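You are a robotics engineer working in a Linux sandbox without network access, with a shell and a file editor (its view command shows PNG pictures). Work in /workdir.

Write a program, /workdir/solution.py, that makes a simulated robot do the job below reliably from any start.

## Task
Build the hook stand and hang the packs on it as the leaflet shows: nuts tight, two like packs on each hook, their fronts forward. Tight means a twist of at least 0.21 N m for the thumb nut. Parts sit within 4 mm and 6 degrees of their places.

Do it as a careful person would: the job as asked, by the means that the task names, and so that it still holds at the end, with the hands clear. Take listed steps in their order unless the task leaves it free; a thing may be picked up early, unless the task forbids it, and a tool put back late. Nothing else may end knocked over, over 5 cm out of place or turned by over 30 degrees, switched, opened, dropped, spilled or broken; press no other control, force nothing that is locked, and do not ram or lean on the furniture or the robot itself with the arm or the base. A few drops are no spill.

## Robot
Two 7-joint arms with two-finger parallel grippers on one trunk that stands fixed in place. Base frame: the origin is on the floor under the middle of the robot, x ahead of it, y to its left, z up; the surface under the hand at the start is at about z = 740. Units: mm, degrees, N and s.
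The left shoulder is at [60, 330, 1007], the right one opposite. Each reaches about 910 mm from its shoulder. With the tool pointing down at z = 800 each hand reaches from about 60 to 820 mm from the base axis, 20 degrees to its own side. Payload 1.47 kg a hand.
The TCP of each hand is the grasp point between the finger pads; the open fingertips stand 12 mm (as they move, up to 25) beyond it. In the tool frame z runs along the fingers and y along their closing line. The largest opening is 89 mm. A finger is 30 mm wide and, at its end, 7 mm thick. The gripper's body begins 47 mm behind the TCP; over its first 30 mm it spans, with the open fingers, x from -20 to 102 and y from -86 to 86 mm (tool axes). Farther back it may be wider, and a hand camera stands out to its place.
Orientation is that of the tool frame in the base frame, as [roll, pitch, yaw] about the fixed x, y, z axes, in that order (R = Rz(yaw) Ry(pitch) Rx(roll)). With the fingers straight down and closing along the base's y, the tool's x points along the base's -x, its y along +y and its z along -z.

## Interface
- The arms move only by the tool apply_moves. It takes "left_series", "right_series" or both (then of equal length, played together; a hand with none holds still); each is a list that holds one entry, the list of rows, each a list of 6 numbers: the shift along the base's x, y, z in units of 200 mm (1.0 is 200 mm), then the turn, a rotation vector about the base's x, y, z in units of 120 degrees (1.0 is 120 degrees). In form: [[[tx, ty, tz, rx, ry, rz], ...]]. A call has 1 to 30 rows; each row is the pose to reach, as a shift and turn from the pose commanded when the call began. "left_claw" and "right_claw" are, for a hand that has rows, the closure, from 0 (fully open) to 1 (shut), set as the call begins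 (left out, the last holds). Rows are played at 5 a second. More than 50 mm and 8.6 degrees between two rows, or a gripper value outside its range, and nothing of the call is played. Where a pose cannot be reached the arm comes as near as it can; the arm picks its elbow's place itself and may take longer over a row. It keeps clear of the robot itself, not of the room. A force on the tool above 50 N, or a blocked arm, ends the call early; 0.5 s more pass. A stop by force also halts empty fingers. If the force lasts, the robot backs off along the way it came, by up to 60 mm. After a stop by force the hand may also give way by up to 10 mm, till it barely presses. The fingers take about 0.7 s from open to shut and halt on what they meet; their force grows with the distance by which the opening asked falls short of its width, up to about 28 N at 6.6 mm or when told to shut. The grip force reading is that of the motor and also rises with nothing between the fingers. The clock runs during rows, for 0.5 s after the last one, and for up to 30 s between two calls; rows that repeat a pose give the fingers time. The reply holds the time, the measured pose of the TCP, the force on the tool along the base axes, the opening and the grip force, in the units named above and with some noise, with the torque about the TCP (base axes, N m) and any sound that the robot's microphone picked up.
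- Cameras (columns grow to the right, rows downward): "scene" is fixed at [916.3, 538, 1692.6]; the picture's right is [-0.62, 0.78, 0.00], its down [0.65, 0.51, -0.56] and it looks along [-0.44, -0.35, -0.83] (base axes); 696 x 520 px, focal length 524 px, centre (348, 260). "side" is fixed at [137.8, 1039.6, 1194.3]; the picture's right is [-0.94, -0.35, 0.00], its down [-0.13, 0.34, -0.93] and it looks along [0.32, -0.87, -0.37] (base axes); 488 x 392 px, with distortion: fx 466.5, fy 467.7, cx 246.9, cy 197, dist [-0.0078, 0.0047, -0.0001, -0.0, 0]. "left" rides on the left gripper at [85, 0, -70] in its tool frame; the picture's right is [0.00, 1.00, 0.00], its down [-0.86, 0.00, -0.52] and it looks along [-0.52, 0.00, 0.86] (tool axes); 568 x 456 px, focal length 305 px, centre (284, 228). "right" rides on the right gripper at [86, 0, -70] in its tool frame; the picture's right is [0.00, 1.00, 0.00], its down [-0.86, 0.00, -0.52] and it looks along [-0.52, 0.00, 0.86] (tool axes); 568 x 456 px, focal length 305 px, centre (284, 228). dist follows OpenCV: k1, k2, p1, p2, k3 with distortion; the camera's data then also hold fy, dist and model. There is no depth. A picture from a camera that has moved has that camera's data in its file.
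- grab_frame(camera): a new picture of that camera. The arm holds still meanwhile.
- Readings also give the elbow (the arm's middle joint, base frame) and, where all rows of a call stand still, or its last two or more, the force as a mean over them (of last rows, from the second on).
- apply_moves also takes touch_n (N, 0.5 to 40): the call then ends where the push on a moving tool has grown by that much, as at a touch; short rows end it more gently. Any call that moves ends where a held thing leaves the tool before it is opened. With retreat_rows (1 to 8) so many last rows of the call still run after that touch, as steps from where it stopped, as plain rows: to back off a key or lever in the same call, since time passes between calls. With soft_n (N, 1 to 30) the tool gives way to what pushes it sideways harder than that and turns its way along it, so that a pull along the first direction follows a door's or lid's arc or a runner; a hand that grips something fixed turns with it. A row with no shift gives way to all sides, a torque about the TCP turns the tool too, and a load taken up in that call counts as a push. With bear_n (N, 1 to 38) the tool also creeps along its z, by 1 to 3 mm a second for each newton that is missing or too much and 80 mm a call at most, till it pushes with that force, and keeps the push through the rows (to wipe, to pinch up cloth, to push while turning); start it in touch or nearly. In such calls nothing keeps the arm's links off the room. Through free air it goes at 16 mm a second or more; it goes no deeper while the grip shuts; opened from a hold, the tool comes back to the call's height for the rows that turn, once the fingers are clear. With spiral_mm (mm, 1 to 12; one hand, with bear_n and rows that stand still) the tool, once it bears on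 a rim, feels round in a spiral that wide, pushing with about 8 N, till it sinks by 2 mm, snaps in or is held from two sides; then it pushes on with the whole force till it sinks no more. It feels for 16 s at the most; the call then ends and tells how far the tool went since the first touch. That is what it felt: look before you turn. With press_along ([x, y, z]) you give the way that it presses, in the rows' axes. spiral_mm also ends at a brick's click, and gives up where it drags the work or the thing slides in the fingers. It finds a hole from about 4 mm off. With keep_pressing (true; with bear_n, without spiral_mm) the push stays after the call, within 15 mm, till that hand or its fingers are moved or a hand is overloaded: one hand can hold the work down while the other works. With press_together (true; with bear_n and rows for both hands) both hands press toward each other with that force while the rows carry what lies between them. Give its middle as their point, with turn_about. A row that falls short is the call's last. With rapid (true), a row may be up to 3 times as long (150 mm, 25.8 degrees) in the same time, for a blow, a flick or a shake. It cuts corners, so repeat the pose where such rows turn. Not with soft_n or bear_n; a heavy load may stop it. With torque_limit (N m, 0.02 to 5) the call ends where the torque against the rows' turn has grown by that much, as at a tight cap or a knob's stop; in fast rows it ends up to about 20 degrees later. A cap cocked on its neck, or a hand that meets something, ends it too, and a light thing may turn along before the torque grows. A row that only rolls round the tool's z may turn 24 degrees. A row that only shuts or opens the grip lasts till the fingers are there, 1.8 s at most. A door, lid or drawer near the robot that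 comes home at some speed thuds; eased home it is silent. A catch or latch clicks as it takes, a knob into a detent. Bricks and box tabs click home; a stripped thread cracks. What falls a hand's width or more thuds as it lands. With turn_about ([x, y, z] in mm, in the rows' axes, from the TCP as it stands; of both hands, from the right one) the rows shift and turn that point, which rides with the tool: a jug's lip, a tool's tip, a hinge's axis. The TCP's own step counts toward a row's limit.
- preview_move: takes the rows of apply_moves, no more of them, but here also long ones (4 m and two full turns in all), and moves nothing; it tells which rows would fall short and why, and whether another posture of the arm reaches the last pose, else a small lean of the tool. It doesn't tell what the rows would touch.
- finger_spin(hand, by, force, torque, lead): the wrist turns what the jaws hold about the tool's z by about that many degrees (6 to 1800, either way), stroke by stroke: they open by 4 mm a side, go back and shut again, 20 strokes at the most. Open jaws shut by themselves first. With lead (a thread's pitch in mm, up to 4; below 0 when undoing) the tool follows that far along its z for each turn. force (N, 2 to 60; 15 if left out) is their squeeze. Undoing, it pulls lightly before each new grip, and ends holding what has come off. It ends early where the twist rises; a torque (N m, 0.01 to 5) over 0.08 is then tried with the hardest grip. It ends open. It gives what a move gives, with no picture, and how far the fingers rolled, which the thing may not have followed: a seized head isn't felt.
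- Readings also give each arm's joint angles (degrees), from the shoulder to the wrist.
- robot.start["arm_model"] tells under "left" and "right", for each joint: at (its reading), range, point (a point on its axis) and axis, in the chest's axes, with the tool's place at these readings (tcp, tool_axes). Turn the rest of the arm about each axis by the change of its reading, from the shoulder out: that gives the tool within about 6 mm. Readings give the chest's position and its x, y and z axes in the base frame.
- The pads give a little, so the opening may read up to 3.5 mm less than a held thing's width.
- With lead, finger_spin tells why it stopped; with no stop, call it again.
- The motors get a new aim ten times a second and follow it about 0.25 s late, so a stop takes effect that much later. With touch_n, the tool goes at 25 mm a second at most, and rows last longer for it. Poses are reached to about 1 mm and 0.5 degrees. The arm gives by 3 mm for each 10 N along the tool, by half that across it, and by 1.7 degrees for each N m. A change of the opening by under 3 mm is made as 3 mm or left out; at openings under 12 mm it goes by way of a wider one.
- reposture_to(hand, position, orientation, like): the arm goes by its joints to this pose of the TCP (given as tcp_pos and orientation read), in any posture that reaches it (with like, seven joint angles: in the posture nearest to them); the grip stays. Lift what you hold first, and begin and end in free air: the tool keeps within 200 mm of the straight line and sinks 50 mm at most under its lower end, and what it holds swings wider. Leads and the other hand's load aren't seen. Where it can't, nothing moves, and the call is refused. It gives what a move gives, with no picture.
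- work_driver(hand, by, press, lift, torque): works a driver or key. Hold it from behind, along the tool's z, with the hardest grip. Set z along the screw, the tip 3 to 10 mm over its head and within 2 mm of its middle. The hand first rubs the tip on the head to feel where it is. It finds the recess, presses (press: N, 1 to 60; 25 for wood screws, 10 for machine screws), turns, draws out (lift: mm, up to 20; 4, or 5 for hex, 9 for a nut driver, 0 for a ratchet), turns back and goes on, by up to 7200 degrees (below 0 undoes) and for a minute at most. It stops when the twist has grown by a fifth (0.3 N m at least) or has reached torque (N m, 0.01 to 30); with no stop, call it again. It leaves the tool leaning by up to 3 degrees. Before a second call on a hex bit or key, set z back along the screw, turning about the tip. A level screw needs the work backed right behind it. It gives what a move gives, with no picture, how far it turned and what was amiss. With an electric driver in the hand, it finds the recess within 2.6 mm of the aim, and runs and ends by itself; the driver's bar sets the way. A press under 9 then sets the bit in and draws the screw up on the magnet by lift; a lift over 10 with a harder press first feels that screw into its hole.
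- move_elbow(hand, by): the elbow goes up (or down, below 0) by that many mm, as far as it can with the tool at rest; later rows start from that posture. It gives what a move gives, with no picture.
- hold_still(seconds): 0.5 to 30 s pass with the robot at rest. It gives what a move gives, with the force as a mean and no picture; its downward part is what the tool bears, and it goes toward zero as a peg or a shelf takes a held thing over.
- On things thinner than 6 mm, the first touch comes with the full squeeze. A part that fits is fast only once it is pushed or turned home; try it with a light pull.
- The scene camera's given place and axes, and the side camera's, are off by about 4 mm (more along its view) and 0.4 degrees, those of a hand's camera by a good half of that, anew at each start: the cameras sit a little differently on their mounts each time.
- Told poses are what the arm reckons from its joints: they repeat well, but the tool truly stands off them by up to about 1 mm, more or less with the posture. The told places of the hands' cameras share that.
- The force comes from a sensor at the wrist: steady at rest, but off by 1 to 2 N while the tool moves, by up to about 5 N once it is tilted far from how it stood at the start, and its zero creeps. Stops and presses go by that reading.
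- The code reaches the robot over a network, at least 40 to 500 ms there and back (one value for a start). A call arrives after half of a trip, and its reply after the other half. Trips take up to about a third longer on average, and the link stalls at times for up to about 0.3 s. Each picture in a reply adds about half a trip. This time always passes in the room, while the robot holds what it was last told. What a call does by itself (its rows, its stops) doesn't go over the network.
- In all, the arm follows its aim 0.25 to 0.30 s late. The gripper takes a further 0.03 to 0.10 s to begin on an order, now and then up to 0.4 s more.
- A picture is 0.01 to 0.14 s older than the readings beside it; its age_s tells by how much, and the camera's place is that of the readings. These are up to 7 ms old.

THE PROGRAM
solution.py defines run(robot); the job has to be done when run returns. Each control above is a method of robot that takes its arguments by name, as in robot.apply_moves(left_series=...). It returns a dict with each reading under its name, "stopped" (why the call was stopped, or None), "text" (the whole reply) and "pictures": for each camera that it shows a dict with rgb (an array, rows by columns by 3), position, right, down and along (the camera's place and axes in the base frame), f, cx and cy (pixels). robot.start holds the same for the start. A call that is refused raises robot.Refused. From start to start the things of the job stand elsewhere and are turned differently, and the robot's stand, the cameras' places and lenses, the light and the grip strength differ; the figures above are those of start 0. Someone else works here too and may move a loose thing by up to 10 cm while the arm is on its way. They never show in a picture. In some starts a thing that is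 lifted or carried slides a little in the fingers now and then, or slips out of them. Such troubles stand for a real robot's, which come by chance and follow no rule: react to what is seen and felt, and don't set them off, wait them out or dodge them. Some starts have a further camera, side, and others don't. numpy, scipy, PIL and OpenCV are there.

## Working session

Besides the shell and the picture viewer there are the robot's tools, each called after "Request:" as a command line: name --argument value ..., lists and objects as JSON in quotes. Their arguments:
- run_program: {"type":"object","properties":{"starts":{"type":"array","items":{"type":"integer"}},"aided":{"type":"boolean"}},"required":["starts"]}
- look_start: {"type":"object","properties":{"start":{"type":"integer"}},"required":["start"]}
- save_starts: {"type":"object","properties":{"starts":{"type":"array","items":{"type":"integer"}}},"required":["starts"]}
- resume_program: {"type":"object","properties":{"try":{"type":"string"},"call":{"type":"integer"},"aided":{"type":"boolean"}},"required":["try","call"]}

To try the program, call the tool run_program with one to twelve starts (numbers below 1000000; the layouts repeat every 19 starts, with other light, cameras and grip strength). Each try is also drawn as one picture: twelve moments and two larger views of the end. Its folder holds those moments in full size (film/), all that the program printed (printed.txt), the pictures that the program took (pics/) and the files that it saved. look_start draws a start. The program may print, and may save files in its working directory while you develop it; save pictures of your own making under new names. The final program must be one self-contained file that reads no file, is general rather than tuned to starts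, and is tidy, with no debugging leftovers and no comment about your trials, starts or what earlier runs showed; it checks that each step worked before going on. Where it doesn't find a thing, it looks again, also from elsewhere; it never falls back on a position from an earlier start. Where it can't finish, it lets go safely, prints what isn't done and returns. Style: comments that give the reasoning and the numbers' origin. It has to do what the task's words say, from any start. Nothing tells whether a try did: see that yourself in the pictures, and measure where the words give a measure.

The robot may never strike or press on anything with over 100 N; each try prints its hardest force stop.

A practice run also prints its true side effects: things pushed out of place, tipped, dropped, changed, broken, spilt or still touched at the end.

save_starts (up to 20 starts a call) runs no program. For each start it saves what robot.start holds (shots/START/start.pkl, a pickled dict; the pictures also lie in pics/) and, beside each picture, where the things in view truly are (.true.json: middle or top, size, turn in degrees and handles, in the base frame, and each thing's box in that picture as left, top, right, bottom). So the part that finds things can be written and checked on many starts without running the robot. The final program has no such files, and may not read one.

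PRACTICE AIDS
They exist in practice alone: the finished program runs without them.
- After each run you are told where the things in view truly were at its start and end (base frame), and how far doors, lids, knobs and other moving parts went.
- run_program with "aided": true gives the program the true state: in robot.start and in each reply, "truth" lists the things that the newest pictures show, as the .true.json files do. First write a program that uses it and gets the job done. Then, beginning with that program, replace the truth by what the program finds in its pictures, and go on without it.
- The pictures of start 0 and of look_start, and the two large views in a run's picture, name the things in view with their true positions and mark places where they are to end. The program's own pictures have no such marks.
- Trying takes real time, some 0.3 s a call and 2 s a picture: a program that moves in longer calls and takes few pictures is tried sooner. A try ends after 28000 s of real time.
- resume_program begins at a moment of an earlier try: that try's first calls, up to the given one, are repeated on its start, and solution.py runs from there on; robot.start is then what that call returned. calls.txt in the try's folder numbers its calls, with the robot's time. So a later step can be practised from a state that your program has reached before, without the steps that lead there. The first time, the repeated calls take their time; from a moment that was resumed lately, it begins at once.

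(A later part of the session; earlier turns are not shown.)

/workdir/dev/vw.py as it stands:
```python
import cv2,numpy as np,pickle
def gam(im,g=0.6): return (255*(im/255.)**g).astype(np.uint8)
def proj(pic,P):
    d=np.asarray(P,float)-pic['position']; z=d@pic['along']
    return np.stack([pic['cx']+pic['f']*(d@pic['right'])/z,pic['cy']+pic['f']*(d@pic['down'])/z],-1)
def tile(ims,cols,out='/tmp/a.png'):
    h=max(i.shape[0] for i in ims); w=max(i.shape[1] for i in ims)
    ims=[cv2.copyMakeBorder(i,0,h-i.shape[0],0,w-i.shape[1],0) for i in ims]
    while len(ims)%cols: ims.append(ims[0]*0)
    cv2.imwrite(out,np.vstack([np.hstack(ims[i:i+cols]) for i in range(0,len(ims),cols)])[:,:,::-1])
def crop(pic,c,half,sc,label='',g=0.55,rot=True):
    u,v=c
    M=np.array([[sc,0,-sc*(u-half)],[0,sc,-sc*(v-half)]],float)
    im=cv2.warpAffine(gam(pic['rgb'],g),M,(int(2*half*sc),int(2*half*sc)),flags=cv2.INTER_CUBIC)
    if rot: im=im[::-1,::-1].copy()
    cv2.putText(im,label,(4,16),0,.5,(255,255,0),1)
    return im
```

```bash
cd /workdir; cat src/e_arm.py; cat src/c_fit.py
```

```text
# ---------------------------------------------------------------- the arms

class Trouble(Exception):
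    """A step did not go as planned."""


def split(R):
    """A tool orientation as a lean from straight down (a rotation vector) and a spin about the vertical."""
    lean = unit(np.cross(-EZ, R[:, 2])) * angle(-EZ, R[:, 2])
    return lean, heading((from_rotvec(-lean) @ R @ DOWN)[:, 0])


def tool_axes(spin, lean=(0, 0, 0)):
    return from_rotvec(lean) @ turn(EZ, spin) @ DOWN


def backed(T, distance):
    """The tool drawn back along its fingers."""
    return shifted(T, -distance * T[:3, 2])


class Kinematics:
    """The arm's joints, from the model that the robot gives."""

    WRIST = 247.0                # from the TCP back to the wrist's height, by that model

    def __init__(self, model, chest, side):
        self.side = side
        self.at = np.array(model['at'], float)
        self.low, self.high = np.array(model['range'], float).T
        self.points = carry(chest, model['point'])
        self.axes = unit(model['axis']) @ chest[:3, :3].T
        self.cross = np.array([np.cross(np.eye(3), a) for a in self.axes])
        self.tool = chest @ pose(model['tcp'], Rotation.from_matrix(np.transpose(model['tool_axes'])).as_matrix())
        self.shoulder = self.points[0]
        # The first joint reads 0 when the arm points straight ahead; it may count either way round.
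        self.sense = np.sign(self.axes[0][2])

    def forward(self, q):
        """The tool's pose, and each joint's place and axis."""
        a = np.radians(q - self.at)[:, None, None]
        turns = np.eye(3) + np.sin(a) * self.cross + (1 - np.cos(a)) * (self.cross @ self.cross)
        R, p, points, axes = np.eye(3), np.zeros(3), [], []
        for Q, point, axis in zip(turns, self.points, self.axes):
            points.append(R @ point + p)
            axes.append(R @ axis)
            R = R @ Q
            p = points[-1] - R @ point
        return pose(p, R) @ self.tool, np.array(points), np.array(axes)

    def converge(self, T, q):
        """Joint angles near q that reach T with the elbow as upright as may be, or None."""
        q = np.array(q, float)
        for _ in range(30):
            now, points, axes = self.forward(q)
            error = np.r_[(T[:3, 3] - now[:3, 3]) / 300, np.radians(rotvec(T[:3, :3] @ now[:3, :3].T))]
            if norm(error) < 3e-3:
                return q
            J = np.c_[np.cross(axes, now[:3, 3] - points) / 300, axes].T
            J[:, 2] *= 0.2
            step = J.T @ np.linalg.solve(J @ J.T + (1e-4 + 0.02 * norm(error)) * np.eye(6), error)
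            step[2] *= 0.2
            q += np.degrees(step) * min(1.0, 0.5 / np.abs(step).max())
            q[3] = max(q[3], 30.0)
        return None

    def solve(self, T, margin=10.0, near=None):
        """An elbow-up posture for the pose, off the joints' ends, the trunk and the other arm's side; or None."""
        wrist = backed(T, self.WRIST)[:3, 3]
        if not 190 + margin < norm(wrist - self.shoulder) < 745 - 2 * margin:
            return None
        if norm(wrist[:2]) < 210 + 2 * margin or self.side * T[1, 3] < 2 * margin - 300:
            return None
        a = heading(wrist - self.shoulder)
        # The last joint is at its end when the camera's side of the hand faces the shoulder.
        first = self.sense * a, 10, 0, 110, 0, 60, self.sense * wrap(a - split(T[:3, :3])[1] - 180)
        q = self.converge(T, first if near is None else near)
        if q is not None and near is None:
            q[[4, 6]] = wrap(q[[4, 6]])
        if q is None or q[3] < 30 + margin or np.any(q < self.low + margin) or np.any(q > self.high - margin):
            return None
        return q

    def polar(self, T, q=None):
        """A pose as radius, bearing, height, roll and lean about the shoulder. Even steps in these suit the joints."""
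        lean, spin = split(T[:3, :3])
        d = T[:3, 3] - self.shoulder
        a, last = heading(d), 0 if q is None else self.sense * q[6]
        return np.r_[norm(d[:2]), a, T[2, 3], last + wrap(a - spin - 180 - last), (turn(EZ, -a) @ lean)[:2]]

    def unpolar(self, u):
        R = turn(EZ, u[1])
        return pose(self.shoulder * (1, 1, 0) + R @ (u[0], 0, u[2]), R @ tool_axes(-180 - u[3], (u[4], u[5], 0)))

    @staticmethod
    def rows_between(u, v):
        """How many rows the way takes, a little under the 50 mm and 8.6 degrees that one may have."""
        d = v - u
        mm = norm([d[0], np.radians(d[1]) * max(u[0], v[0]), d[2]])
        return max(mm / 46, np.hypot(d[1] - d[3], norm(d[4:]) + abs(np.radians(d[1])) * max(norm(u[4:]), norm(v[4:]))) / 7.6)

    def arc(self, u, v, split_rows=1):
        n = split_rows * int(np.ceil(self.rows_between(u, v)))
        return [self.unpolar(u + (v - u) * i / n) for i in range(1, n + 1)]


class Load:
    """What a hand holds: G is the tool's pose in the thing's frame."""

    def __init__(self, thing, G, width):
        self.thing, self.G, self.width = thing, G, width


class Dropped(Trouble):
    def __init__(self, thing):
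        super().__init__(f'the {thing} slipped out of the fingers')
        self.thing = thing


class Arm:
    def __init__(self, robot, name):
        self.robot, self.name = robot, name
        self.side = 1 if name == 'left' else -1
        start = robot.start
        chest = pose(start['chest position'], np.transpose(start['chest axes']))
        self.joints = Kinematics(start['arm_model'][name], chest, self.side)
        self.camera, self.load = Camera(), None
        # Beside its shoulder and above everything, the hand is out of the other one's way.
        self.parking = pose((300, 560 * self.side, 1080), tool_axes(100 * self.side))
        self.read(start)
        self.aim, self.arrivals = self.T.copy(), 0

    def read(self, reply):
        n = self.name
        self.T = pose(reply[n + '_tcp_pos'], Rotation.from_euler('xyz', reply[n + '_orientation'], degrees=True).as_matrix())
        self.q = np.array(reply[n + '_joint angles'], float)
        self.opening, self.stopped = reply[n + '_opening'], reply['stopped'] or ''
        if self.load:
            self.load.thing.T = self.T @ inv(self.load.G)

    def call(self, tool, **arguments):
        """Any tool that moves this arm by itself."""
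        self.read(getattr(self.robot, tool)(hand=self.name, **arguments))
        self.aim, self.arrivals = self.T.copy(), 0

    def play(self, poses, opening=None, **options):
        """One call of apply_moves through these poses. Tells whether the last one was reached."""
        rows = [np.r_[(T[:3, 3] - self.aim[:3, 3]) / 200, rotvec(T[:3, :3] @ self.aim[:3, :3].T) / 120].tolist() for T in poses]
        if opening is not None:
            options[self.name + '_claw'] = float(np.clip(1 - opening / OPEN, 0, 1))
        self.read(self.robot.apply_moves(**{self.name + '_series': [rows]}, **options))
        distance, twist = apart(self.T, poses[-1])
        arrived = not self.stopped and distance < 5 and twist < 3
        # Rows count from the commanded pose, which is not told. After a stop it is near the measured one,
        # and from then on the mean of the readings in free air gives it.
        if not arrived or 'bear_n' in options:
            self.aim, self.arrivals = self.T.copy(), 0
        elif 'touch_n' in options or opening is not None:
            self.aim = poses[-1]
        else:
            self.arrivals += 1
            self.aim = between(poses[-1], self.T, max(1 / self.arrivals, 0.25))
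        # The pads give by 3.5 mm at the most, so a narrower grip is empty.
        if self.load and ('left the tool' in self.stopped or self.opening < max(self.load.width - 5.5, 0.6)):
            thing, self.load = self.load.thing, None
            raise Dropped(thing)
        return arrived

    def follow(self, poses, opening=None, **options):
        """Plays any number of rows, and one more for the arm to catch up."""
        poses = poses + poses[-1:]
        while poses:
            # Rows are turns from the call's first pose, so a call must stay short of half a turn.
            n = next((i for i, T in enumerate(poses[:30]) if apart(T, self.aim)[1] > 160), 30)
            if not self.play(poses[:n], opening, **options):
                return False
            poses, opening = poses[n:], None
        return True

    def move(self, *targets, pace=20.0, **options):
        """Goes straight to each target in turn, pace mm a row."""
        return self.follow(line([self.aim, *targets], pace), **options)

    def grip(self, opening):
        self.play([self.aim] * 2, opening)

    def reposture(self, T):
        q = self.joints.solve(T, 0)
        try:
            self.call('reposture_to', position=T[:3, 3].tolist(), **({} if q is None else {'like': q.tolist()}),
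                      orientation=Rotation.from_matrix(T[:3, :3]).as_euler('xyz', degrees=True).tolist())
        except self.robot.Refused:
            return False
        return apart(self.T, T)[0] < 5

    def look(self):
        picture = self.robot.grab_frame(camera=self.name)['pictures'][self.name]
        return View(self.camera, picture, self.T[:3, 3], self.opening)


# ---------------------------------------------------------------- pictures, and fitting shapes to their edges

class Camera:
    """What has been learnt about one hand's camera: its place on the hand and its colour cast."""

    def __init__(self):
        self.mount, self.tuned, self.table = MOUNT.copy(), False, None


class View:
    """One picture of a hand camera."""

    def __init__(self, camera, picture, tcp, opening):
        self.camera, self.rgb, self.opening = camera, picture['rgb'], opening
        self.f = picture['f']
        self.c = np.array([picture['cx'], picture['cy']]) - 0.5
        self.size = np.array(self.rgb.shape[1::-1])
        if 'dist' in picture:
            K = np.array([[self.f, 0, self.c[0]], [0, picture['fy'], self.c[1]], [0, 0, 1]])
            square = np.array([[self.f, 0, self.c[0]], [0, self.f, self.c[1]], [0, 0, 1]])
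            self.rgb = cv2.undistort(self.rgb, K, np.asarray(picture['dist'], float), None, square)
        # The place is taken from the TCP, so that what is seen and where the hand goes share one error.
        axes = Rotation.from_matrix(np.c_[picture['right'], picture['down'], picture['along']]).as_matrix()
        self.tool = pose(tcp, axes @ MOUNT[:3, :3].T)
        self.hand = hand_shape(opening)[1]
        # The root evens out the grain between dark and bright places.
        self.image = cv2.GaussianBlur(16 * np.sqrt(self.rgb.astype(np.float32) + 4), (0, 0), 0.6)
        self.maps = {}

    @property
    def T(self):
        return self.tool @ self.camera.mount

    @property
    def origin(self):
        return self.T[:3, 3]

    def project(self, P):
        q = carry(inv(self.T), P)
        return self.c + self.f * q[..., :2] / np.maximum(q[..., 2:], 1.0)

    def rays(self, uv):
        uv = np.asarray(uv, float)
        return np.concatenate([(uv - self.c) / self.f, np.ones_like(uv[..., :1])], -1) @ self.T[:3, :3].T

    def on_level(self, uv, z):
        d = self.rays(uv)
        return self.origin + d * (z - self.origin[2]) / np.minimum(d[..., 2:], -1e-3)

    def sees(self, P, others=(), border=5):
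        """Which points lie in the picture, and behind neither the fingers nor the other things."""
        uv = self.project(P)
        ok = ((uv > border) & (uv < self.size - border)).all(1)
        i = np.flatnonzero(ok)
        for shape, T, grow in [(self.hand, self.tool, 1.5)] + [(s, T, 1.0) for s, T in others]:
            hidden = shape.entry(T, self.origin, P[i] - self.origin, grow) < 1
            ok[i[hidden]] = False
            i = i[~hidden]
        return ok

    def edge_points(self, shape, T, others=()):
        """Indices of the shape's edge points that this picture shows."""
        d = unit(carry(inv(T), self.origin) - shape.P)
        a, b = (d * shape.F).sum(1), (d * shape.G).sum(1)
        i = np.flatnonzero(np.where(shape.smooth, a * b < 0, np.maximum(a, b) > 0.05))
        P = carry(T, shape.P[i])
        ok = self.sees(P, others)
        return i[ok][shape.entry(T, self.origin, P[ok] - self.origin, -0.15) >= 1]

    def find_edges(self, P, tangents, reach):
        """For each point: the normal, the offset (px) of the nearest strong edge along it, and a weight."""
        uv = self.project(P)
        t = unit(self.project(P + 0.1 * tangents) - uv)
        n = np.c_[-t[:, 1], t[:, 0]]
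        s = np.arange(-reach - 1.5, reach + 1.6, 0.5)
        across = uv[:, None] + s[:, None] * n[:, None]
        profile = sum(sample(self.image, across + k * t[:, None]) for k in (-1.2, 0, 1.2)) / 3
        slope, s = norm(profile[:, 2:] - profile[:, :-2]), s[1:-1]
        inner = slope[:, 1:-1]
        peaks = inner * (inner >= slope[:, :-2]) * (inner > slope[:, 2:]) * np.exp(-(s[1:-1] / reach) ** 2)
        j, k = peaks.argmax(1) + 1, np.arange(len(P))
        a, b, c = slope[k, j - 1], slope[k, j], slope[k, j + 1]
        # The grain makes slopes of about 3; a plain edge has more than 13.
        weight = np.clip((b - 3) / 10, 0, 1) * (peaks.max(1) > 0)
        offset = s[j] + 0.25 * (a - c) / np.minimum(a - 2 * b + c, -1e-6)
        return n, np.where(weight > 0, offset, 0), weight

    def edge_terms(self, shape, T, others, reach):
        """Visible edge points, how their offsets change as they move (px/mm), the offsets and the weights."""
        i = self.edge_points(shape, T, others)
        if len(i) < 4:
            return np.zeros((0, 3)), np.zeros((0, 3)), np.zeros(0), np.zeros(0)
        P = carry(T, shape.P[i])
        n, offset, weight = self.find_edges(P, shape.T[i] @ T[:3, :3].T, reach)
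        q = carry(inv(self.T), P)
        rate = np.c_[n, -(n * q[:, :2]).sum(1) / q[:, 2]] * self.f / q[:, 2:]
        return P, rate @ self.T[:3, :3].T, offset, weight


def sample(image, uv):
    uv = np.asarray(uv, np.float32)
    return cv2.remap(image, uv[..., 0], uv[..., 1], cv2.INTER_LINEAR, borderMode=cv2.BORDER_REPLICATE)


def jacobian(P, rate, frame):
    """Change of the edge offsets with shifts (mm) and turns (degrees) along the axes of a frame."""
    R = frame[:3, :3]
    return np.c_[rate @ R, np.radians(np.cross(P - frame[:3, 3], rate) @ R)]


def robust_step(J, offset, weight, scale, stiffness, gone):
    """Least squares that discounts stray edges, with a spring back to where the fit began."""
    x = np.zeros(J.shape[1])
    for k in (3.0, 2.0, 1.0, 1.0, 1.0):
        w = weight / (1 + ((offset - J @ x) / (k * scale)) ** 2)
        x = np.linalg.solve(J.T @ (J * w[:, None]) + np.diag(stiffness), J.T @ (w * offset) - stiffness * gone)
    return x


def moved(T, frame, x):
    R = frame[:3, :3]
    return shifted(turned(T, from_rotvec(R @ x[3:]), frame[:3, 3]), R @ x[:3])


# How far a fit is expected to shift (mm) and turn (degrees) along each axis.
ON_TABLE = (10, 10, 0.01, 0.01, 0.01, 15)
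ANY_WAY = (10, 10, 5, 10, 10, 15)
IN_FINGERS = (0.3, 0.4, 2, 0.4, 4, 0.6)
COARSE, FINE = (10, 7, 5, 3, 2, 2), (4, 3, 2, 1.5)


def fit(shape, T, views, freedom=ON_TABLE, others=(), reaches=FINE, axes=np.eye(3)):
    """Moves a shape till its edges lie on those in the pictures. Gives the pose and the share of edges found."""
    # Neighbouring edge points do not err independently, hence the firm spring.
    stiffness = 10 / np.asarray(freedom, float) ** 2
    gone, share = np.zeros(6), 0.0
    for reach in reaches:
        P, rate, offset, weight = map(np.concatenate, zip(*[v.edge_terms(shape, T, others, reach) for v in views]))
        if len(P) < 10:
            return T, 0.0
        frame = pose(carry(T, shape.middle), axes)
        J = jacobian(P, rate, frame)
        x = robust_step(J, offset, weight, reach / 4, stiffness, gone)
        T, gone = moved(T, frame, x), gone + x
        # Edges are found to 0.8 px, and the shapes are true to 0.4 mm.
        share = np.mean(np.minimum(2 * weight, 1) * (np.abs(offset - J @ x) < np.maximum(0.8, 0.4 * norm(rate))))
    return T, share


def calibrate(camera, views, T, others=()):
    """Finds the camera's true place on the hand, and the base's pose, from views of the base from all round."""
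    stiffness = 1 / np.array([20, 20, 0.02, 0.01, 0.01, 10, 4, 4, 8, 0.5, 0.5, 0.5]) ** 2
    gone = np.zeros(12)
    for reach in (14, 10, 8, 6, 4, 3, 2, 2, 1.5):
        frame = pose(T[:3, 3])
        terms = [v.edge_terms(BASE, T, others, reach) for v in views]
        J = np.vstack([np.c_[jacobian(P, rate, frame), -jacobian(P, rate, v.T)] for v, (P, rate, _, _) in zip(views, terms)])
        offset, weight = (np.concatenate([t[k] for t in terms]) for k in (2, 3))
        x = robust_step(J, offset, weight, reach / 4, stiffness * (30 if reach > 6 else 3), gone)
        T, gone = moved(T, frame, x[:6]), gone + x
        camera.mount = camera.mount @ pose(x[6:9], from_rotvec(x[9:]))
    return T, np.mean(np.minimum(2 * weight, 1) * (np.abs(offset - J @ x) < 0.8))
```

```bash
cd /workdir; cat src/d_find.py; cat dev/wrap.py; cat dev/harvest.py; cat dev/lg.sh; cat dev/endtruth.py
```

```text
# ---------------------------------------------------------------- finding things by their colour and outline
# Colours are logarithms of red and blue over green, less those of the table, which takes out the light and the cast.

HUES = {'pink': (37, 17), 'purple': (71, 17), 'blue': (120, 25), 'yellow': (-81, 16), 'green': (-118, 21)}
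GRID = 3.0
GRID_X, GRID_Y = np.arange(150, 1100, GRID), np.arange(-800, 800, GRID)


def ramp(x, low, high):
    return np.clip((x - low) / (high - low), 0, 1)


def log_colours(view):
    return np.log(cv2.GaussianBlur(view.rgb.astype(np.float32), (0, 0), 0.9) + 3)


def table_colour(views):
    """The table's is the commonest colour in the pictures."""
    c = np.vstack([log_colours(v)[::6, ::6][~covered(v)[::6, ::6]] for v in views])
    tint = c[:, ::2] - c[:, 1:2]
    counts, r, b = np.histogram2d(*tint.T, bins=80, range=((-0.4, 0.4), (-0.6, 0.2)))
    i, j = np.unravel_index(ndimage.gaussian_filter(counts, 1.5).argmax(), counts.shape)
    return np.median(c[norm(tint - (r[i], b[j])) < 0.04], 0)


def covered(view, bodies=None):
    """The pixels that these bodies take up (by default the fingers)."""
    if bodies is None:
        if 'fingers' not in view.maps:
            view.maps['fingers'] = covered(view, [(view.hand, view.tool)])
        return view.maps['fingers']
    uv = np.stack(np.meshgrid(*[np.arange(1.5, n, 4) for n in view.size]), -1)
    rays, hit = view.rays(uv.reshape(-1, 2)), np.zeros(uv.shape[:2], np.uint8)
    for shape, T in bodies:
        hit |= np.isfinite(shape.entry(T, view.origin, rays, 3.0)).reshape(hit.shape)
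    return cv2.resize(hit, tuple(view.size), interpolation=cv2.INTER_NEAREST) > 0


def colour_map(view, colour):
    """For each pixel, from 0 to 1, how well it has the colour."""
    if colour not in view.maps:
        c = log_colours(view) - view.camera.table
        red, blue, bright = c[..., 0] - c[..., 1], c[..., 2] - c[..., 1], c.mean(-1)
        depth, hue = np.hypot(red, blue), np.degrees(np.arctan2(blue, red))
        if colour in HUES:
            m = ramp(depth, 0.24, 0.4) * ramp(HUES[colour][1] - np.abs(hue - HUES[colour][0]), -2, 2)
        elif colour == 'wood':
            m = ramp(red, 0.06, 0.11) * ramp(blue, 0.1, 0.04) * ramp(blue / np.maximum(red, 0.01), -3.2, -2.4)
        elif colour == 'table':
            m = ramp(depth, 0.1, 0.06) * ramp(bright, -0.9, -0.7)
        elif colour == 'grey':
            m = ramp(blue, 0.05, 0.11) * ramp(depth, 0.32, 0.26) * ramp(bright, -0.55, -0.35)
        else:
            # Dark parts are darker than their surroundings and, unlike shadows, bluer.
            around = cv2.resize(bright, None, fx=0.125, fy=0.125, interpolation=cv2.INTER_AREA)
            around = cv2.morphologyEx(np.clip(around, -0.6, 0.1), cv2.MORPH_CLOSE, np.ones((15, 15)))
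            darkness = cv2.resize(around, tuple(view.size)) - bright + 1.5 * np.minimum(blue, 0.25)
            m = ramp(darkness, 0.6, 0.9) * ramp(depth, 0.5, 0.38)
        if colour not in ('table', 'dark'):
            # Labels and print are holes in the colour.
            m = np.maximum(m, ndimage.binary_fill_holes(m > 0.5) & (m <= 0.5))
        view.maps[colour] = m.astype(np.float16)
    return view.maps[colour].astype(np.float32)


def silhouette(view, solids):
    """The pixels that these (solid, pose) pairs take up, with 2 mm to spare."""
    mask = np.zeros(view.size[::-1], np.uint8)
    for solid, T in solids:
        V = carry(T, solid.V + 2 * unit(solid.V - solid.V.mean(0)))
        if carry(inv(view.T), V)[:, 2].min() > 20:
            cv2.fillConvexPoly(mask, cv2.convexHull(np.int32(view.project(V).round())), 1)
    return mask > 0


def evidence(view, colour, known):
    """+1 where a pixel has the colour and -1 where not; 0 where a known thing explains it or may be in the way."""
    e = 2 * colour_map(view, colour) - 1
    e[covered(view) | covered(view, [(t.shape, t.T) for t in known if t.shape is EASEL or (t.shape is BASE and colour == 'grey')])] = 0
    e[silhouette(view, [(s, t.T) for t in known if t.colour == colour for s in t.kind.marked])] = 0
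    # Any thing has dark places, so there the dark colour tells nothing either way.
    e[silhouette(view, [(s, t.T) for t in known if t.kind.loose for s in t.shape.solids]) & ((e < 0) | (colour == 'dark'))] = 0
    return e


def votes(views, maps, z):
    """For a grid of points at one height: the mean evidence of the pictures that see them."""
    total, seen = np.zeros((2, len(GRID_X), len(GRID_Y)), np.float32)
    for view, e in zip(views, maps):
        K = np.array([[view.f, 0, view.c[0]], [0, view.f, view.c[1]], [0, 0, 1]])
        H = K @ inv(view.T)[:3] @ np.array([[0, GRID, GRID_X[0]], [GRID, 0, GRID_Y[0]], [0, 0, z], [0, 0, 1]])
        ahead = H[2, 0] * np.arange(len(GRID_Y)) + H[2, 1] * np.arange(len(GRID_X))[:, None] + H[2, 2] > 30
        e = cv2.warpPerspective(e, H, total.shape[::-1], flags=cv2.INTER_LINEAR | cv2.WARP_INVERSE_MAP) * ahead
        total, seen = total + e, seen + (e != 0)
    return np.where(seen >= min(2, len(views)), total / np.maximum(seen, 1), -1)


def table_outline(views):
    """The table's top, as the smallest rectangle round the large patches of its colour."""
    top = votes(views, [evidence(v, 'table', []) for v in views], TABLE) > 0
    labels, _ = ndimage.label(cv2.morphologyEx(np.uint8(top), cv2.MORPH_OPEN, np.ones((15, 15))))
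    i, j = np.nonzero((labels > 0) & (np.bincount(labels.ravel())[labels] * GRID ** 2 > 150 ** 2))
    corners = cv2.boxPoints(cv2.minAreaRect(np.float32(np.c_[GRID_X[i], GRID_Y[j]])))
    return Solid(cv2.convexHull(corners)[:, 0], -1e4, 1e4)


def patches(views, maps, heights):
    """Middles of the places that have the colour from most sides, the largest first."""
    level = np.max([votes(views, maps, TABLE + z) for z in heights], 0)
    # Widening the patches bridges the bar's ribs.
    labels, _ = ndimage.label(ndimage.binary_dilation(level > 0.25))
    found = []
    for k, window in enumerate(ndimage.find_objects(labels), 1):
        weight = np.maximum(level[window], 0) ** 2 * (labels[window] == k)
        corner = np.array([GRID_X[window[0].start], GRID_Y[window[1].start]])
        found.append((weight.sum() * GRID ** 2, corner + GRID * np.array(ndimage.center_of_mass(weight))))
    return sorted(found, key=lambda f: -f[0])


def best_views(views, point, radius, bodies, count):
    """Indices of a few pictures that show the place well and from different sides."""
    P = point + 0.6 * radius * np.array([(0, 0, 0), (1, 0, 0), (-1, 0, 0), (0, 1, 0), (0, -1, 0)]) + 5 * EZ
    worth = np.array([v.sees(P, bodies).mean() ** 2 / norm(v.origin - point) for v in views])
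    ways, chosen = unit([v.origin - point for v in views]), []
    while len(chosen) < count and worth.max() > 1e-4:
        chosen.append(worth.argmax())
        worth = worth * (0.4 + 0.6 * ramp(norm(ways - ways[chosen[-1]]), 0, 0.7))
        worth[chosen] = 0
    return chosen


class Cutout:
    """The evidence round one point, at a size that suits a kind of thing."""

    def __init__(self, view, e, kind, point, reach):
        self.view, self.kind = view, kind
        self.mm = max(1.3, kind.radius / 45)
        self.zoom = norm(point - view.origin) / view.f / self.mm
        self.centre = view.project(point)
        self.half, self.room = int(1.4 * kind.radius / self.mm), int(1.8 * reach / self.mm)
        size = 2 * (self.half + self.room) + 1
        self.e = cv2.warpAffine(e, np.c_[self.zoom * np.eye(2), size // 2 - self.zoom * self.centre], (size, size))
        self.rate = (view.project(point + np.eye(3)) - self.centre) * self.zoom

    def outline(self, T, half):
        image = np.zeros((2 * half + 1,) * 2, np.float32)
        layers = [(solid.V, 1) for solid in self.kind.marked]
        if self.kind.shape is PACK and carry(inv(T), self.view.origin)[1] > 11:
            layers.append((PACK_BACK, 0))
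        for V, shade in layers:
            uv = (self.view.project(carry(T, V)) - self.centre) * self.zoom + half
            cv2.fillConvexPoly(image, cv2.convexHull(np.int32(uv * 16)), shade, cv2.LINE_8, 4)
        return image

    def gains(self, T, shifts):
        """The evidence (in square mm) inside the thing's outline, for each of these shifts from T."""
        sums = cv2.matchTemplate(self.e, self.outline(T, self.half), cv2.TM_CCORR)
        return sample(sums, (shifts @ self.rate + self.room)[None])[0] * self.mm ** 2

    def overlap(self, T):
        """What the thing's outline and the colour next to it have in common, and what they cover together."""
        inside = self.outline(T, self.half + self.room)
        near = cv2.dilate(inside, np.ones((9, 9)))
        has, told = np.maximum(self.e, 0), np.abs(self.e)
        return np.array([(inside * has).sum(), (inside * told + (near - inside) * has).sum()])


def wire_seen(T, views, others=()):
    """The share of a hook's wire that shows as a line in the pictures."""
    P = carry(T, np.linspace(WIRE[0] + (0, -6, 0), WIRE[1], 20))
    seen = [0.0] * 6
    for view in views:
        Q = P[view.sees(P, list(others) + [(SADDLE, T)])]
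        if len(Q):
            across = unit(np.cross(Q - view.origin, T[:3, 1]))
            c = sample(view.image, view.project(Q[:, None] + np.linspace(-5.5, 5.5, 12)[:, None] * across[:, None]))
            # A line stands out from both its sides; the edge of another thing does from one only.
            seen += list(ramp(np.minimum(*[norm(c[:, 3:-3] - c[:, [k]]) for k in (0, -1)]).max(1), 8, 22))
    return np.mean(seen)


def marks_seen(kind, T, colour, views, others=()):
    """From -1 to 1, how well the spots that tell a thing's sides apart agree with the pictures."""
    total, count = 0.0, 0.1
    for (points, normal, sign), view in itertools.product(kind.spots, views):
        P = carry(T, points)
        facing = unit(view.origin - P.mean(0)) @ T[:3, :3] @ normal
        P = P[view.sees(P, others)]
        if facing > 0.15 and len(P):
            total += sign * facing * (2 * sample(colour_map(view, colour), view.project(P)[None]) - 1).sum()
            count += facing * len(P)
    return total / count


def likely(kind, T, colour, views, others):
    """From 0 to 1: do the details fit this pose, and is there room for the thing?"""
    V = carry(T, kind.shape.V)
    depth = max([TABLE - V[:, 2].min()] + [-shape.distance(carry(inv(S), V)).min() for shape, S in others if shape is not EASEL])
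    detail = wire_seen(T, views, others) if kind.shape is HOOK else marks_seen(kind, T, colour, views, others) if kind.spots else 1
    return (0.6 + 0.4 * detail) * (1 - 0.5 * ramp(depth, 3, 8))


def orientations(kind, anyhow):
    step = np.clip(600 / kind.radius, 4, 15) if kind.loose else 3.0
    for R in kind.rests:
        span = 360 / len(kind.alike) if abs(R[2, 2]) > 0.9 else 360
        yield from (turn(EZ, a) @ R for a in np.arange(0, span, step))
    if anyhow:
        yield from Rotation.random(anyhow, random_state=1).as_matrix()


def level_under(point, known):
    """The height of the table, the board or the base plate at a place."""
    for thing in known:
        if thing.shape in (BOARD, BASE):
            plate = thing.shape.solids[0]
            if plate.distance(np.r_[carry(inv(thing.T), point)[:2], plate.V[:, 2].mean()]) < 0:
                return TABLE + plate.V[:, 2].max()
    return TABLE


def settle(kind, T, views, known, reaches=FINE):
    """Fits a loose thing. It is taken to lie flat on what is under it unless the pictures clearly say otherwise."""
    others = [(t.shape, t.T) for t in known]
    if not kind.loose:
        return fit(kind.shape, T, views, ON_TABLE, others, reaches)
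    T, share = fit(kind.shape, T, views, ANY_WAY, others, reaches)
    up = max((R @ S[:3, :3] for R in kind.rests for S in kind.twins), key=lambda R: R[2] @ T[2, :3])[2]
    R = from_rotvec(unit(np.cross(T[:3, :3] @ up, EZ)) * angle(T[:3, :3] @ up, EZ)) @ T[:3, :3]
    middle = carry(T, kind.middle)
    flat = kind.resting(R, middle[:2], level_under(middle, known))
    if kind.differ(T, flat)[0] < 4 and kind.differ(T, flat)[1] < 8:
        flat, flat_share = fit(kind.shape, flat, views, ON_TABLE, others, FINE[1:])
        if flat_share > share - 0.05:
            return flat, flat_share
    return T, share


def floor_of(kind, T):
    """How far over the table a thing is to be sought again; 0 for one on the ground."""
    height = lowest(kind.shape, T) - TABLE
    return height if height > 29 else 0


def match(kind, colour, xy, views, maps, known, floor=0, anyhow=0, seeds=()):
    """The pose near xy that best explains the pictures, and how well it does (0 to 1)."""
    others = [(t.shape, t.T) for t in known]
    level = TABLE + floor if floor else level_under(np.r_[xy, 0], known)
    point = np.r_[xy, level + min(kind.middle[2], 30)]
    chosen = best_views(views, point, kind.radius, others, 5)
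    if not chosen:
        return None, 0.0
    reach = np.clip(0.7 * kind.radius, 20, 60)
    views, cutouts = [views[i] for i in chosen], [Cutout(views[i], maps[i], kind, point, reach + 15) for i in chosen]
    across = np.linspace(-reach, reach, 21)
    lifts = np.arange(-24 if floor else TABLE - level, 29, 4.0) if kind.loose else [0.0]
    shifts = np.array(list(itertools.product(across, across, lifts)))
    ranked = []
    for R in orientations(kind, anyhow):
        T = kind.resting(R, xy, level)
        centred = point - carry(T, kind.middle)
        # A picture in which something unknown hides the thing must not outvote the others.
        gains = sum(np.maximum(g, 0.2 * g) for g in (c.gains(shifted(T, centred), shifts - centred) for c in cutouts))
        ranked.append((gains.max(), shifted(T, shifts[gains.argmax()])))
    ranked.sort(key=lambda r: -r[0])
    tried = []
    for gain, T in ranked:
        if len(tried) >= 8 + anyhow // 40 or gain < max((0.7 if len(tried) > 1 else 0.3) * ranked[0][0], 1.0):
            break
        if all(kind.differ(T, S)[1] >= 25 for S in tried):
            tried.append(T)
    best = None, 0.0
    for T in list(seeds) + tried:
        T, share = settle(kind, T, views, known, COARSE[1:])
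        turns = [T @ S for S in kind.twins[:len(kind.twins) // len(kind.alike)]]
        detail, T = max(((likely(kind, S, colour, views, others), S) for S in turns), key=lambda d: d[0])
        common, both = sum(c.overlap(T) for c in cutouts)
        # The sides of a grey post take on the colours round it, so it is mostly known by its edges.
        quality = share * max(common / max(both, 1), 0.55 * (colour == 'grey')) * detail
        if quality > best[1]:
            best = T, quality
    return best


# The heights over the table at which to sift for each kind, and the least area (square mm) that counts.
SIFT = {'board': ([8], 10000), 'base': ([7], 1000), 'easel': ([20, 26], 100), 'bar': ([8, 16, 24], 500),
        'post': ([12, 22, 90], 100), 'hook': ([12, 22, 42], 60), 'nut': ([12, 22, 42], 60), 'pack': ([12, 24, 45, 66], 100)}
ON_STAND = 135.0                 # height of the bar and the wires over the table


def find(names, colour, views, known, where, floor=0, anyhow=0, seeds=()):
    """Things of these kinds and this colour that are not yet known, as (quality, thing).

    They are sought at the seeds and at points that pass where(); anyhow is the number of odd leans to try.
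    """
    heights, least = SIFT[names[0]]
    maps = [evidence(v, colour, known) for v in views]
    places = [(xy, floor, anyhow, []) for area, xy in patches(views, maps, np.add(heights, floor))
              if area > least and where(np.r_[xy, TABLE + 10])]
    found = []
    for xy, *how in [(T[:2, 3], floor_of(KINDS[names[0]], T), 0, [T]) for T in seeds] + places[:12]:
        tries = [(KINDS[name], *match(KINDS[name], colour, xy, views, maps, known, *how)) for name in names]
        kind, T, quality = max(tries, key=lambda t: t[2])
        if T is not None:
            found.append((quality, Thing(kind, colour, T)))
    return sorted(found, key=lambda f: -f[0])


# ==== development wrapper
import builtins, pickle, time, traceback
class Rec:
    def __init__(s, robot):
        s.robot, s.Refused, s.start = robot, robot.Refused, robot.start
        s.log, s.t, s.pics, s.truth = [], 0, 0, robot.start.get('truth')
    def __getattr__(s, name):
        def f(**k):
            try: r = getattr(s.robot, name)(**k)
            except s.Refused as e:
                s.log.append((name, k, 'refused ' + str(e))); print('   refused', name, str(e)[:200]); raise
            q = {a: b for a, b in r.items() if a != 'pictures'}
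            q['pictures'] = {c: {a: b for a, b in p.items() if a != 'rgb'} for c, p in (r.get('pictures') or {}).items()}
            s.pics += len(q['pictures']); s.t = r.get('t', s.t); s.truth = r.get('truth', s.truth)
            s.log.append((name, k, q))
            if r.get('stopped') and name != 'grab_frame': print('   stop:', name, r['stopped'][:90])
            return r
        return f
def save(rec):
    pickle.dump(dict(start={a: b for a, b in rec.start.items() if a != 'pictures'}, log=rec.log), open('rec.pkl', 'wb'))
_run = run
PATIENCE = 5
def run(robot):
    global print
    rec = Rec(robot)
    out = open('log.txt', 'w')
    def print(*a):
        builtins.print(f'[{rec.t:.0f}s c{len(rec.log)} p{rec.pics}]', *a, flush=True, file=out)
        if str(a[0]).startswith(('Stopped', 'The stand is', 'CRASH', 'end cpu')): builtins.print(*a)
    tr, cg, ex = Builder.transfer, Builder.check_grip, Scout.examine
    def transfer(self, leg):
        a, b = leg.thing.T @ leg.before @ leg.grip.G, leg.goal.poses()[-1] @ leg.after @ leg.grip.G
        print(f"{leg.arm.name} {leg.thing} {leg.thing.T[:3,3].round()} -> {getattr(leg.goal,'name','spot')} cost {leg.cost:.1f} tilts {angle(a[:3,2],-EZ):.0f} {angle(b[:3,2],-EZ):.0f} G {leg.grip.G[:3,3].round()} cpu {time.process_time():.0f}")
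        tr(self, leg)
    def check_grip(self, arm, view):
        G = arm.load.G; ok = cg(self, arm, view); D = inv(G) @ arm.load.G
        if max(apart(G, arm.load.G)) > 0.1: print('   in hand', D[:3, 3].round(1), rotvec(D[:3, :3]).round(1))
        return ok
    def examine(self, arm, thing, then=None):
        T = thing.T; ex(self, arm, thing, then); d = thing.kind.differ(T, thing.T)
        if d[0] > 3 or (d[1] > 5 and thing.shape is not NUT): print(f'   examine {thing}: moved {d[0]:.1f} mm {d[1]:.0f} deg, up {thing.T[2,:3].round(2)}')
    Builder.transfer, Builder.check_grip, Scout.examine = transfer, check_grip, examine
    try: _run(rec)
    except Exception: print('CRASH', traceback.format_exc())
    finally: save(rec)
    print(f'end cpu {time.process_time():.0f}')
"""replays tries with their own code and keeps the cases of each perception step, for offline tests -> dev/cases/NAME.pkl"""
import sys; sys.path.insert(0,'/workdir/dev')
from replay import *
os.makedirs('/workdir/dev/cases',exist_ok=True)
def harvest(name):
    m=module(name); m.print=lambda *a:None; m.PATIENCE=5; R=Replay(name); B=m.Builder(R); cases=[]
    look=m.Arm.look
    def keep(self): v=look(self); v.index=R.p-1; return v
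    m.Arm.look=keep
    def world(): return [(t.kind.name,t.colour,t.T.copy(),t.slot and t.slot.name,t.placed) for t in B.world.things]
    def note(what,**k): cases.append(dict(what=what,call=R.i,world=world(),mounts={a.name:a.camera.mount.copy() for a in B.arms},**k)); return cases[-1]
    def idx(t): return B.world.things.index(t) if t in B.world.things else None
    cg,ju,lo,ch,re,ts,tr=B.check_grip,B.judge,B.locate,B.choose,B.remeasure,B.take_stock,B.transfer
    def check_grip(arm,view):
        c=note('grip',view=view.index,G=arm.load.G.copy(),thing=idx(arm.load.thing),arm=arm.name); cg(arm,view); c['G1']=arm.load.G.copy()
    def judge(slot,views,**k):
        t=slot.thing; c=note('judge',views=[v.index for v in views],thing=idx(t),slot=slot.name); ju(slot,views,**k); c['T']=t.T.copy(); c['want']=slot.poses()[-1]
    def locate(t,views): c=note('locate',views=[v.index for v in views],thing=idx(t)); lo(t,views); c['T']=t.T.copy()
    def remeasure(t,views): c=note('remeasure',views=[v.index for v in views],thing=idx(t)); c['ok']=re(t,views); c['T']=t.T.copy(); return c['ok']
    def take_stock(views,*a): note('stock',views=[v.index for v in views]); ts(views,*a)
    fails=[]
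    def choose(slot):
        c=note('choose',slot=slot.name)
        if fails.count(slot.name)>=2: raise Halt
        try: return ch(slot)
        except m.Trouble: c['failed']=True; fails.append(slot.name); raise
    def transfer(leg): note('leg',thing=idx(leg.thing),G=leg.grip.G,width=leg.grip.width,before=leg.before,after=leg.after,goal=leg.goal.poses(),arm=leg.arm.name); tr(leg)
    B.check_grip,B.judge,B.locate,B.choose,B.remeasure,B.take_stock,B.transfer=check_grip,judge,locate,choose,remeasure,take_stock,transfer
    try: B.prepare(); B.build()
    except (Halt,m.Trouble): pass
    pickle.dump(dict(cases=cases,tables={a.name:a.camera.table for a in B.arms},table=B.world.table.V[:4,:2]),open(f'/workdir/dev/cases/{name}.pkl','wb')); print(name,len(cases),R.i,len(R.log),flush=True)
class Cases:
    def __init__(s,name,L):
        s.name,s.L=name,L; d=pickle.load(open(f'/workdir/dev/cases/{name}.pkl','rb')); s.cases,s.tables,s.table=d['cases'],d['tables'],d['table']
        s.R=R=Replay(name); s.meta=[]; last=R.start
        for i,(n,a,r) in enumerate(R.log):
            if isinstance(r,str): continue
            if 'left_tcp_pos' in r: last=r
            for c,pic in r['pictures'].items(): s.meta.append((c,pic,last,r.get('truth'),i+1))
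    def of(s,what): return [c for c in s.cases if c['what']==what]
    def builder(s,c):
        L=s.L
        class S: start=s.R.start
        B=L.Builder(S); B.world.table=L.Solid(s.table,-1e4,1e4)
        for a in B.arms: a.camera.mount,a.camera.table=c['mounts'][a.name],s.tables[a.name]; a.aim=a.T=a.parking; a.q=a.joints.solve(a.T)
        B.world.things=[L.Thing(L.KINDS[n],col,T) for n,col,T,*_ in c['world']]; B.active=B.arms[0]
        if B.all('base'):
            B.base=B.all('base')[0]; B.slots=L.leaflet_steps(B.base)
            for t,(*_,sl,pl) in zip(B.world.things,c['world']):
                for x in B.slots:
                    if x.name==sl: x.thing,t.slot,t.placed=t,x,pl
        return B
    def view(s,B,i):
        c,pic,last,truth,call=s.meta[i]; arm=B.arms[c=='right']
        v=s.L.View(arm.camera,dict(pic,rgb=cv2.imread(s.R.files[i])[...,::-1].copy()),np.array(last[c+'_tcp_pos']),last[c+'_opening']); v.truth,v.index,v.call=truth,i,call; return v
NAMES={'base':'base','post':'post','bar':'crossbar','hook':'saddle','pack':'pack'}
def truth_of(truth,kind,p):
    ts=[t for t in truth or [] if NAMES.get(kind,'none') in t['name']]
    return min(ts,key=lambda t:np.linalg.norm(np.array(t['centre'])-p),default=None)
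if __name__=='__main__':
    for n in sys.argv[1:]: harvest(n)
#!/bin/bash
# compact log of a try
grep -v "stop: apply_moves stopped in row .* changed by as much\|twist at the wrist\|review.* 0\.[5-9]. [01]\.. " /workdir/runs/$1/log.txt | sed 's/ cpu [0-9]*$//; s/ degrees off its place.//; s/ \+/ /g; s/\. / /g; s/Setback: /! /; s/Not done.*//' | cut -c1-170
"""errors of the parts at the end of aided tries, in the base's frame"""
import sys,pickle; sys.path.insert(0,'/workdir/dev')
from lib import *
np.set_printoptions(suppress=True,linewidth=200)
for name in sys.argv[1:]:
    d=pickle.load(open(f'/workdir/runs/{name}/rec.pkl','rb')); last={}
    trs=[r['truth'] for n,k,r in d['log'] if not isinstance(r,str) and r.get('truth')]
    tr=max(trs[-12:][::-1],key=len)
    g=lambda k:[t for t in tr if k in t['name']]
    b=g('base')[0]; B=flat_pose(*b['centre'][:2],740,b['yaw']); out=[]
    for t in g('pack'):
        p=carry(inv(B),t['centre'])-(0,45,0); row=int(p[1]<-43); i=np.argmin(abs(np.array(HOOK_X)-p[0]))
        if p[2]>80: out.append((row,i,f"({p[0]-HOOK_X[i]:.0f},{p[1]-ROWS[row]:.0f}|{wrap(t['yaw']-b['yaw']):.0f},{t['tilt']})"))
    print(name,' '.join(o[2] for o in sorted(out)),'hooks',[t['tilt'] for t in g('saddle')])
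```

View /workdir/start0/pics/000_scene.png

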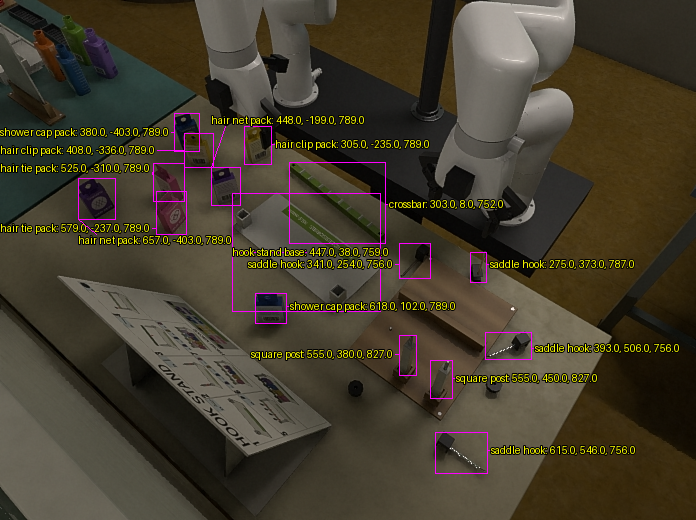

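```bash
cd /workdir; sed -i "s/arm=arm.name); cg(arm,view); c\['G1'\]=arm.load.G.copy()/arm=arm.name); ok=cg(arm,view); c['G1']=arm.load.G.copy(); return ok/" dev/harvest.py; ls runs | tail -14; cat dev/replay.py; (timeout 3000 python3 dev/harvest.py 016_start11 016_start2 016_start16 016_start10 016_start1 > /tmp/h1.txt 2>&1 &) ; (timeout 3000 python3 dev/harvest.py 016_start4 016_start15 016_start17 016_start18 016_start13 > /tmp/h2.txt 2>&1 &); bash dev/lg.sh 016_start4 | tail -60
```

```text
015_start53
015_start62
016_start1
016_start10
016_start11
016_start13
016_start15
016_start16
016_start17
016_start18
016_start2
016_start3
016_start4
016_start7
"""replay a recorded try offline: B,R=replay('012_start3',call) stops before that call and returns the Builder; own=True uses the try's own code"""
import os; os.environ['OMP_NUM_THREADS']=os.environ['OPENBLAS_NUM_THREADS']='1'
import sys,pickle,glob,types,json; sys.path.insert(0,'/workdir/dev')
import numpy as np, cv2
from vw import gam,tile
class Halt(BaseException): pass
class Refused(Exception): pass
class Replay:
    Refused=Refused
    def __init__(s,name,until=10**9):
        s.dir=f'/workdir/runs/{name}'; d=pickle.load(open(s.dir+'/rec.pkl','rb')); s.start,s.log=d['start'],d['log']; s.i=0; s.until=until; s.p=0; s.warned=False
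        s.files=sorted((f for f in glob.glob(s.dir+'/pics/*.png') if not os.path.basename(f).startswith('000')),key=lambda f:int(os.path.basename(f).split('_')[0]))
    def __getattr__(s,name):
        def f(**k):
            if s.i>=min(s.until,len(s.log)): raise Halt
            n,a,r=s.log[s.i]; s.i+=1
            if n!=name: print('diverged at',s.i,n,name); raise Halt
            if isinstance(r,str): raise Refused(r)
            r=dict(r); r['pictures']={c:dict(p) for c,p in r['pictures'].items()}
            for c,p in r['pictures'].items(): p['rgb']=cv2.imread(s.files[s.p])[...,::-1].copy(); s.p+=1
            return r
        return f
def module(name):
    src=open(f'/workdir/runs/{name}/solution.py').read().split('# ==== development wrapper')[0]
    m=types.ModuleType('old'); exec(compile(src,f'/workdir/runs/{name}/solution.py','exec'),m.__dict__); return m
def replay(name,until,m=None):
    m=m or module(name); R=Replay(name,until); B=m.Builder(R); B.views=[]
    look=m.Arm.look
    def keep(self): v=look(self); B.views.append(v); return v
    m.Arm.look=keep
    try: B.prepare(); B.build()
    except Halt: pass
    except m.Trouble as t: print('Trouble',t)
    m.Arm.look=look
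    return B,m
def views(name,L,mounts=None):
    """all the try's pictures as Views of the library L, with the tool readings of the moment"""
    R=Replay(name); cams={n:L.Camera() for n in ('left','right')}; last=R.start; vs=[]; p=0
    for i,(n,a,r) in enumerate(R.log):
        if isinstance(r,str): continue
        if 'left_tcp_pos' in r: last=r
        for c,pic in r['pictures'].items():
            pic=dict(pic,rgb=cv2.imread(R.files[p])[...,::-1].copy()); p+=1
            v=L.View(cams[c],pic,np.array(last[c+'_tcp_pos']),last[c+'_opening']); v.name,v.call,v.truth=c,i+1,r.get('truth'); vs.append(v)
    return vs,cams,R
[166s c68 p30] left post [703 350 748.] -> left post cost 0.1 tilts 0 0 G [ 0 0 123.]
[202s c85 p34] The left post sits 0.4 mm and 1.4
[222s c89 p36] left post [705 280 748.] -> right post cost 10.9 tilts 30 30 G [ 0 -6 121.]
[254s c97 p38] in hand [ 3 -0.3 -5 ] [-0.1 -0.3 -0.1]
[280s c106 p40] The right post sits 0.5 mm and 0.9
[288s c110 p42] left bar [517 -2 739.] -> crossbar cost 7.0 tilts 7 8 G [-3 0 33.]
[321s c126 p46] The crossbar sits 1.1 mm and 0.3
[328s c130 p48] left nut [434 104 740.] -> left nut cost 3.4 tilts 2 0 G [ 0 0 29.]
[513s c150 p52] The left nut sits 1.2 mm and 0.4
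[522s c154 p54] left nut [802 293 740.] -> spot cost 6.3 tilts 8 8 G [-3 0 33.]
[572s c175 p60] The right post sits 0.9 mm and 1.6
[580s c179 p62] right nut [449 10 740.] -> right nut cost 3.7 tilts 4 0 G [ 0 0 33.]
[760s c198 p66] The right nut sits 2.0 mm and 0.8
[780s c204 p68] left hook [428 259 740.] -> hook 1 cost 3.1 tilts 0 0 G [ 0 0 37.]
[814s c220 p72] The hook 1 sits 1.5 mm and 0.3
[825s c224 p74] left hook [621 399 740.] -> hook 2 cost 6.9 tilts 7 8 G [-2 0 37.]
[864s c240 p78] The hook 2 sits 0.9 mm and 0.6
[892s c244 p80] left hook [738 134 740.] -> spot cost 2.2 tilts 0 0 G [ 0 0 37.]
[929s c259 p84] left hook [451 39 740.] -> hook 3 cost 8.0 tilts 15 15 G [-4 0 37.]
[956s c266 p86] in hand [-0.7 -0.1 0.4] [-0.2 5.5 0.3]
[973s c275 p88] The hook 3 sits 0.9 mm and 0.3
[995s c280 p90] left hook [718 -27 740.] -> spot cost 30.1 tilts 52 53 G [23 0 39.]
[1086s c309 p96] The bar is not where it was.
[1086s c309 p96] ! the crossbar is not to be seen in its place.
[1130s c320 p101] ! no grip brings a part to the place of the crossbar.
[1140s c324 p103] examine bar: moved 4.5 mm 1 deg, up [-0 0.02 -1 ]
[1140s c324 p103] ! no grip brings a part to the place of the crossbar.
[1154s c328 p105] examine bar: moved 15.5 mm 179 deg, up [ 0 -0 1.]
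[1154s c328 p105] right bar [653 -33 875.] -> spot cost 9.4 tilts 0 0 G [76 0 32.]
[1193s c337 p106] ! the bar does not come free.
[1199s c341 p108] The crossbar sits 9.2 mm and 2.7
[1199s c341 p108] right bar [653 -33 875.] -> spot cost 11.5 tilts 1 0 G [76 0 37.]
[1222s c350 p109] ! the bar does not come free.
[1230s c354 p111] The crossbar sits 9.8 mm and 2.4
[1230s c354 p111] right bar [653 -33 875.] -> spot cost 12.9 tilts 0 0 G [10 0 32.]
[1250s c360 p112] ! the fingers did not get hold of the bar.
[1256s c364 p114] The crossbar sits 9.1 mm and 2.7
[1256s c364 p114] right bar [653 -33 875.] -> spot cost 17.4 tilts 0 0 G [56 0 32.]
[1273s c370 p115] ! the fingers did not get hold of the bar.
[1273s c370 p115] Stopped: the crossbar cannot be put in place.
[1279s c371 p115] 
[1279s c371 p115] end
```

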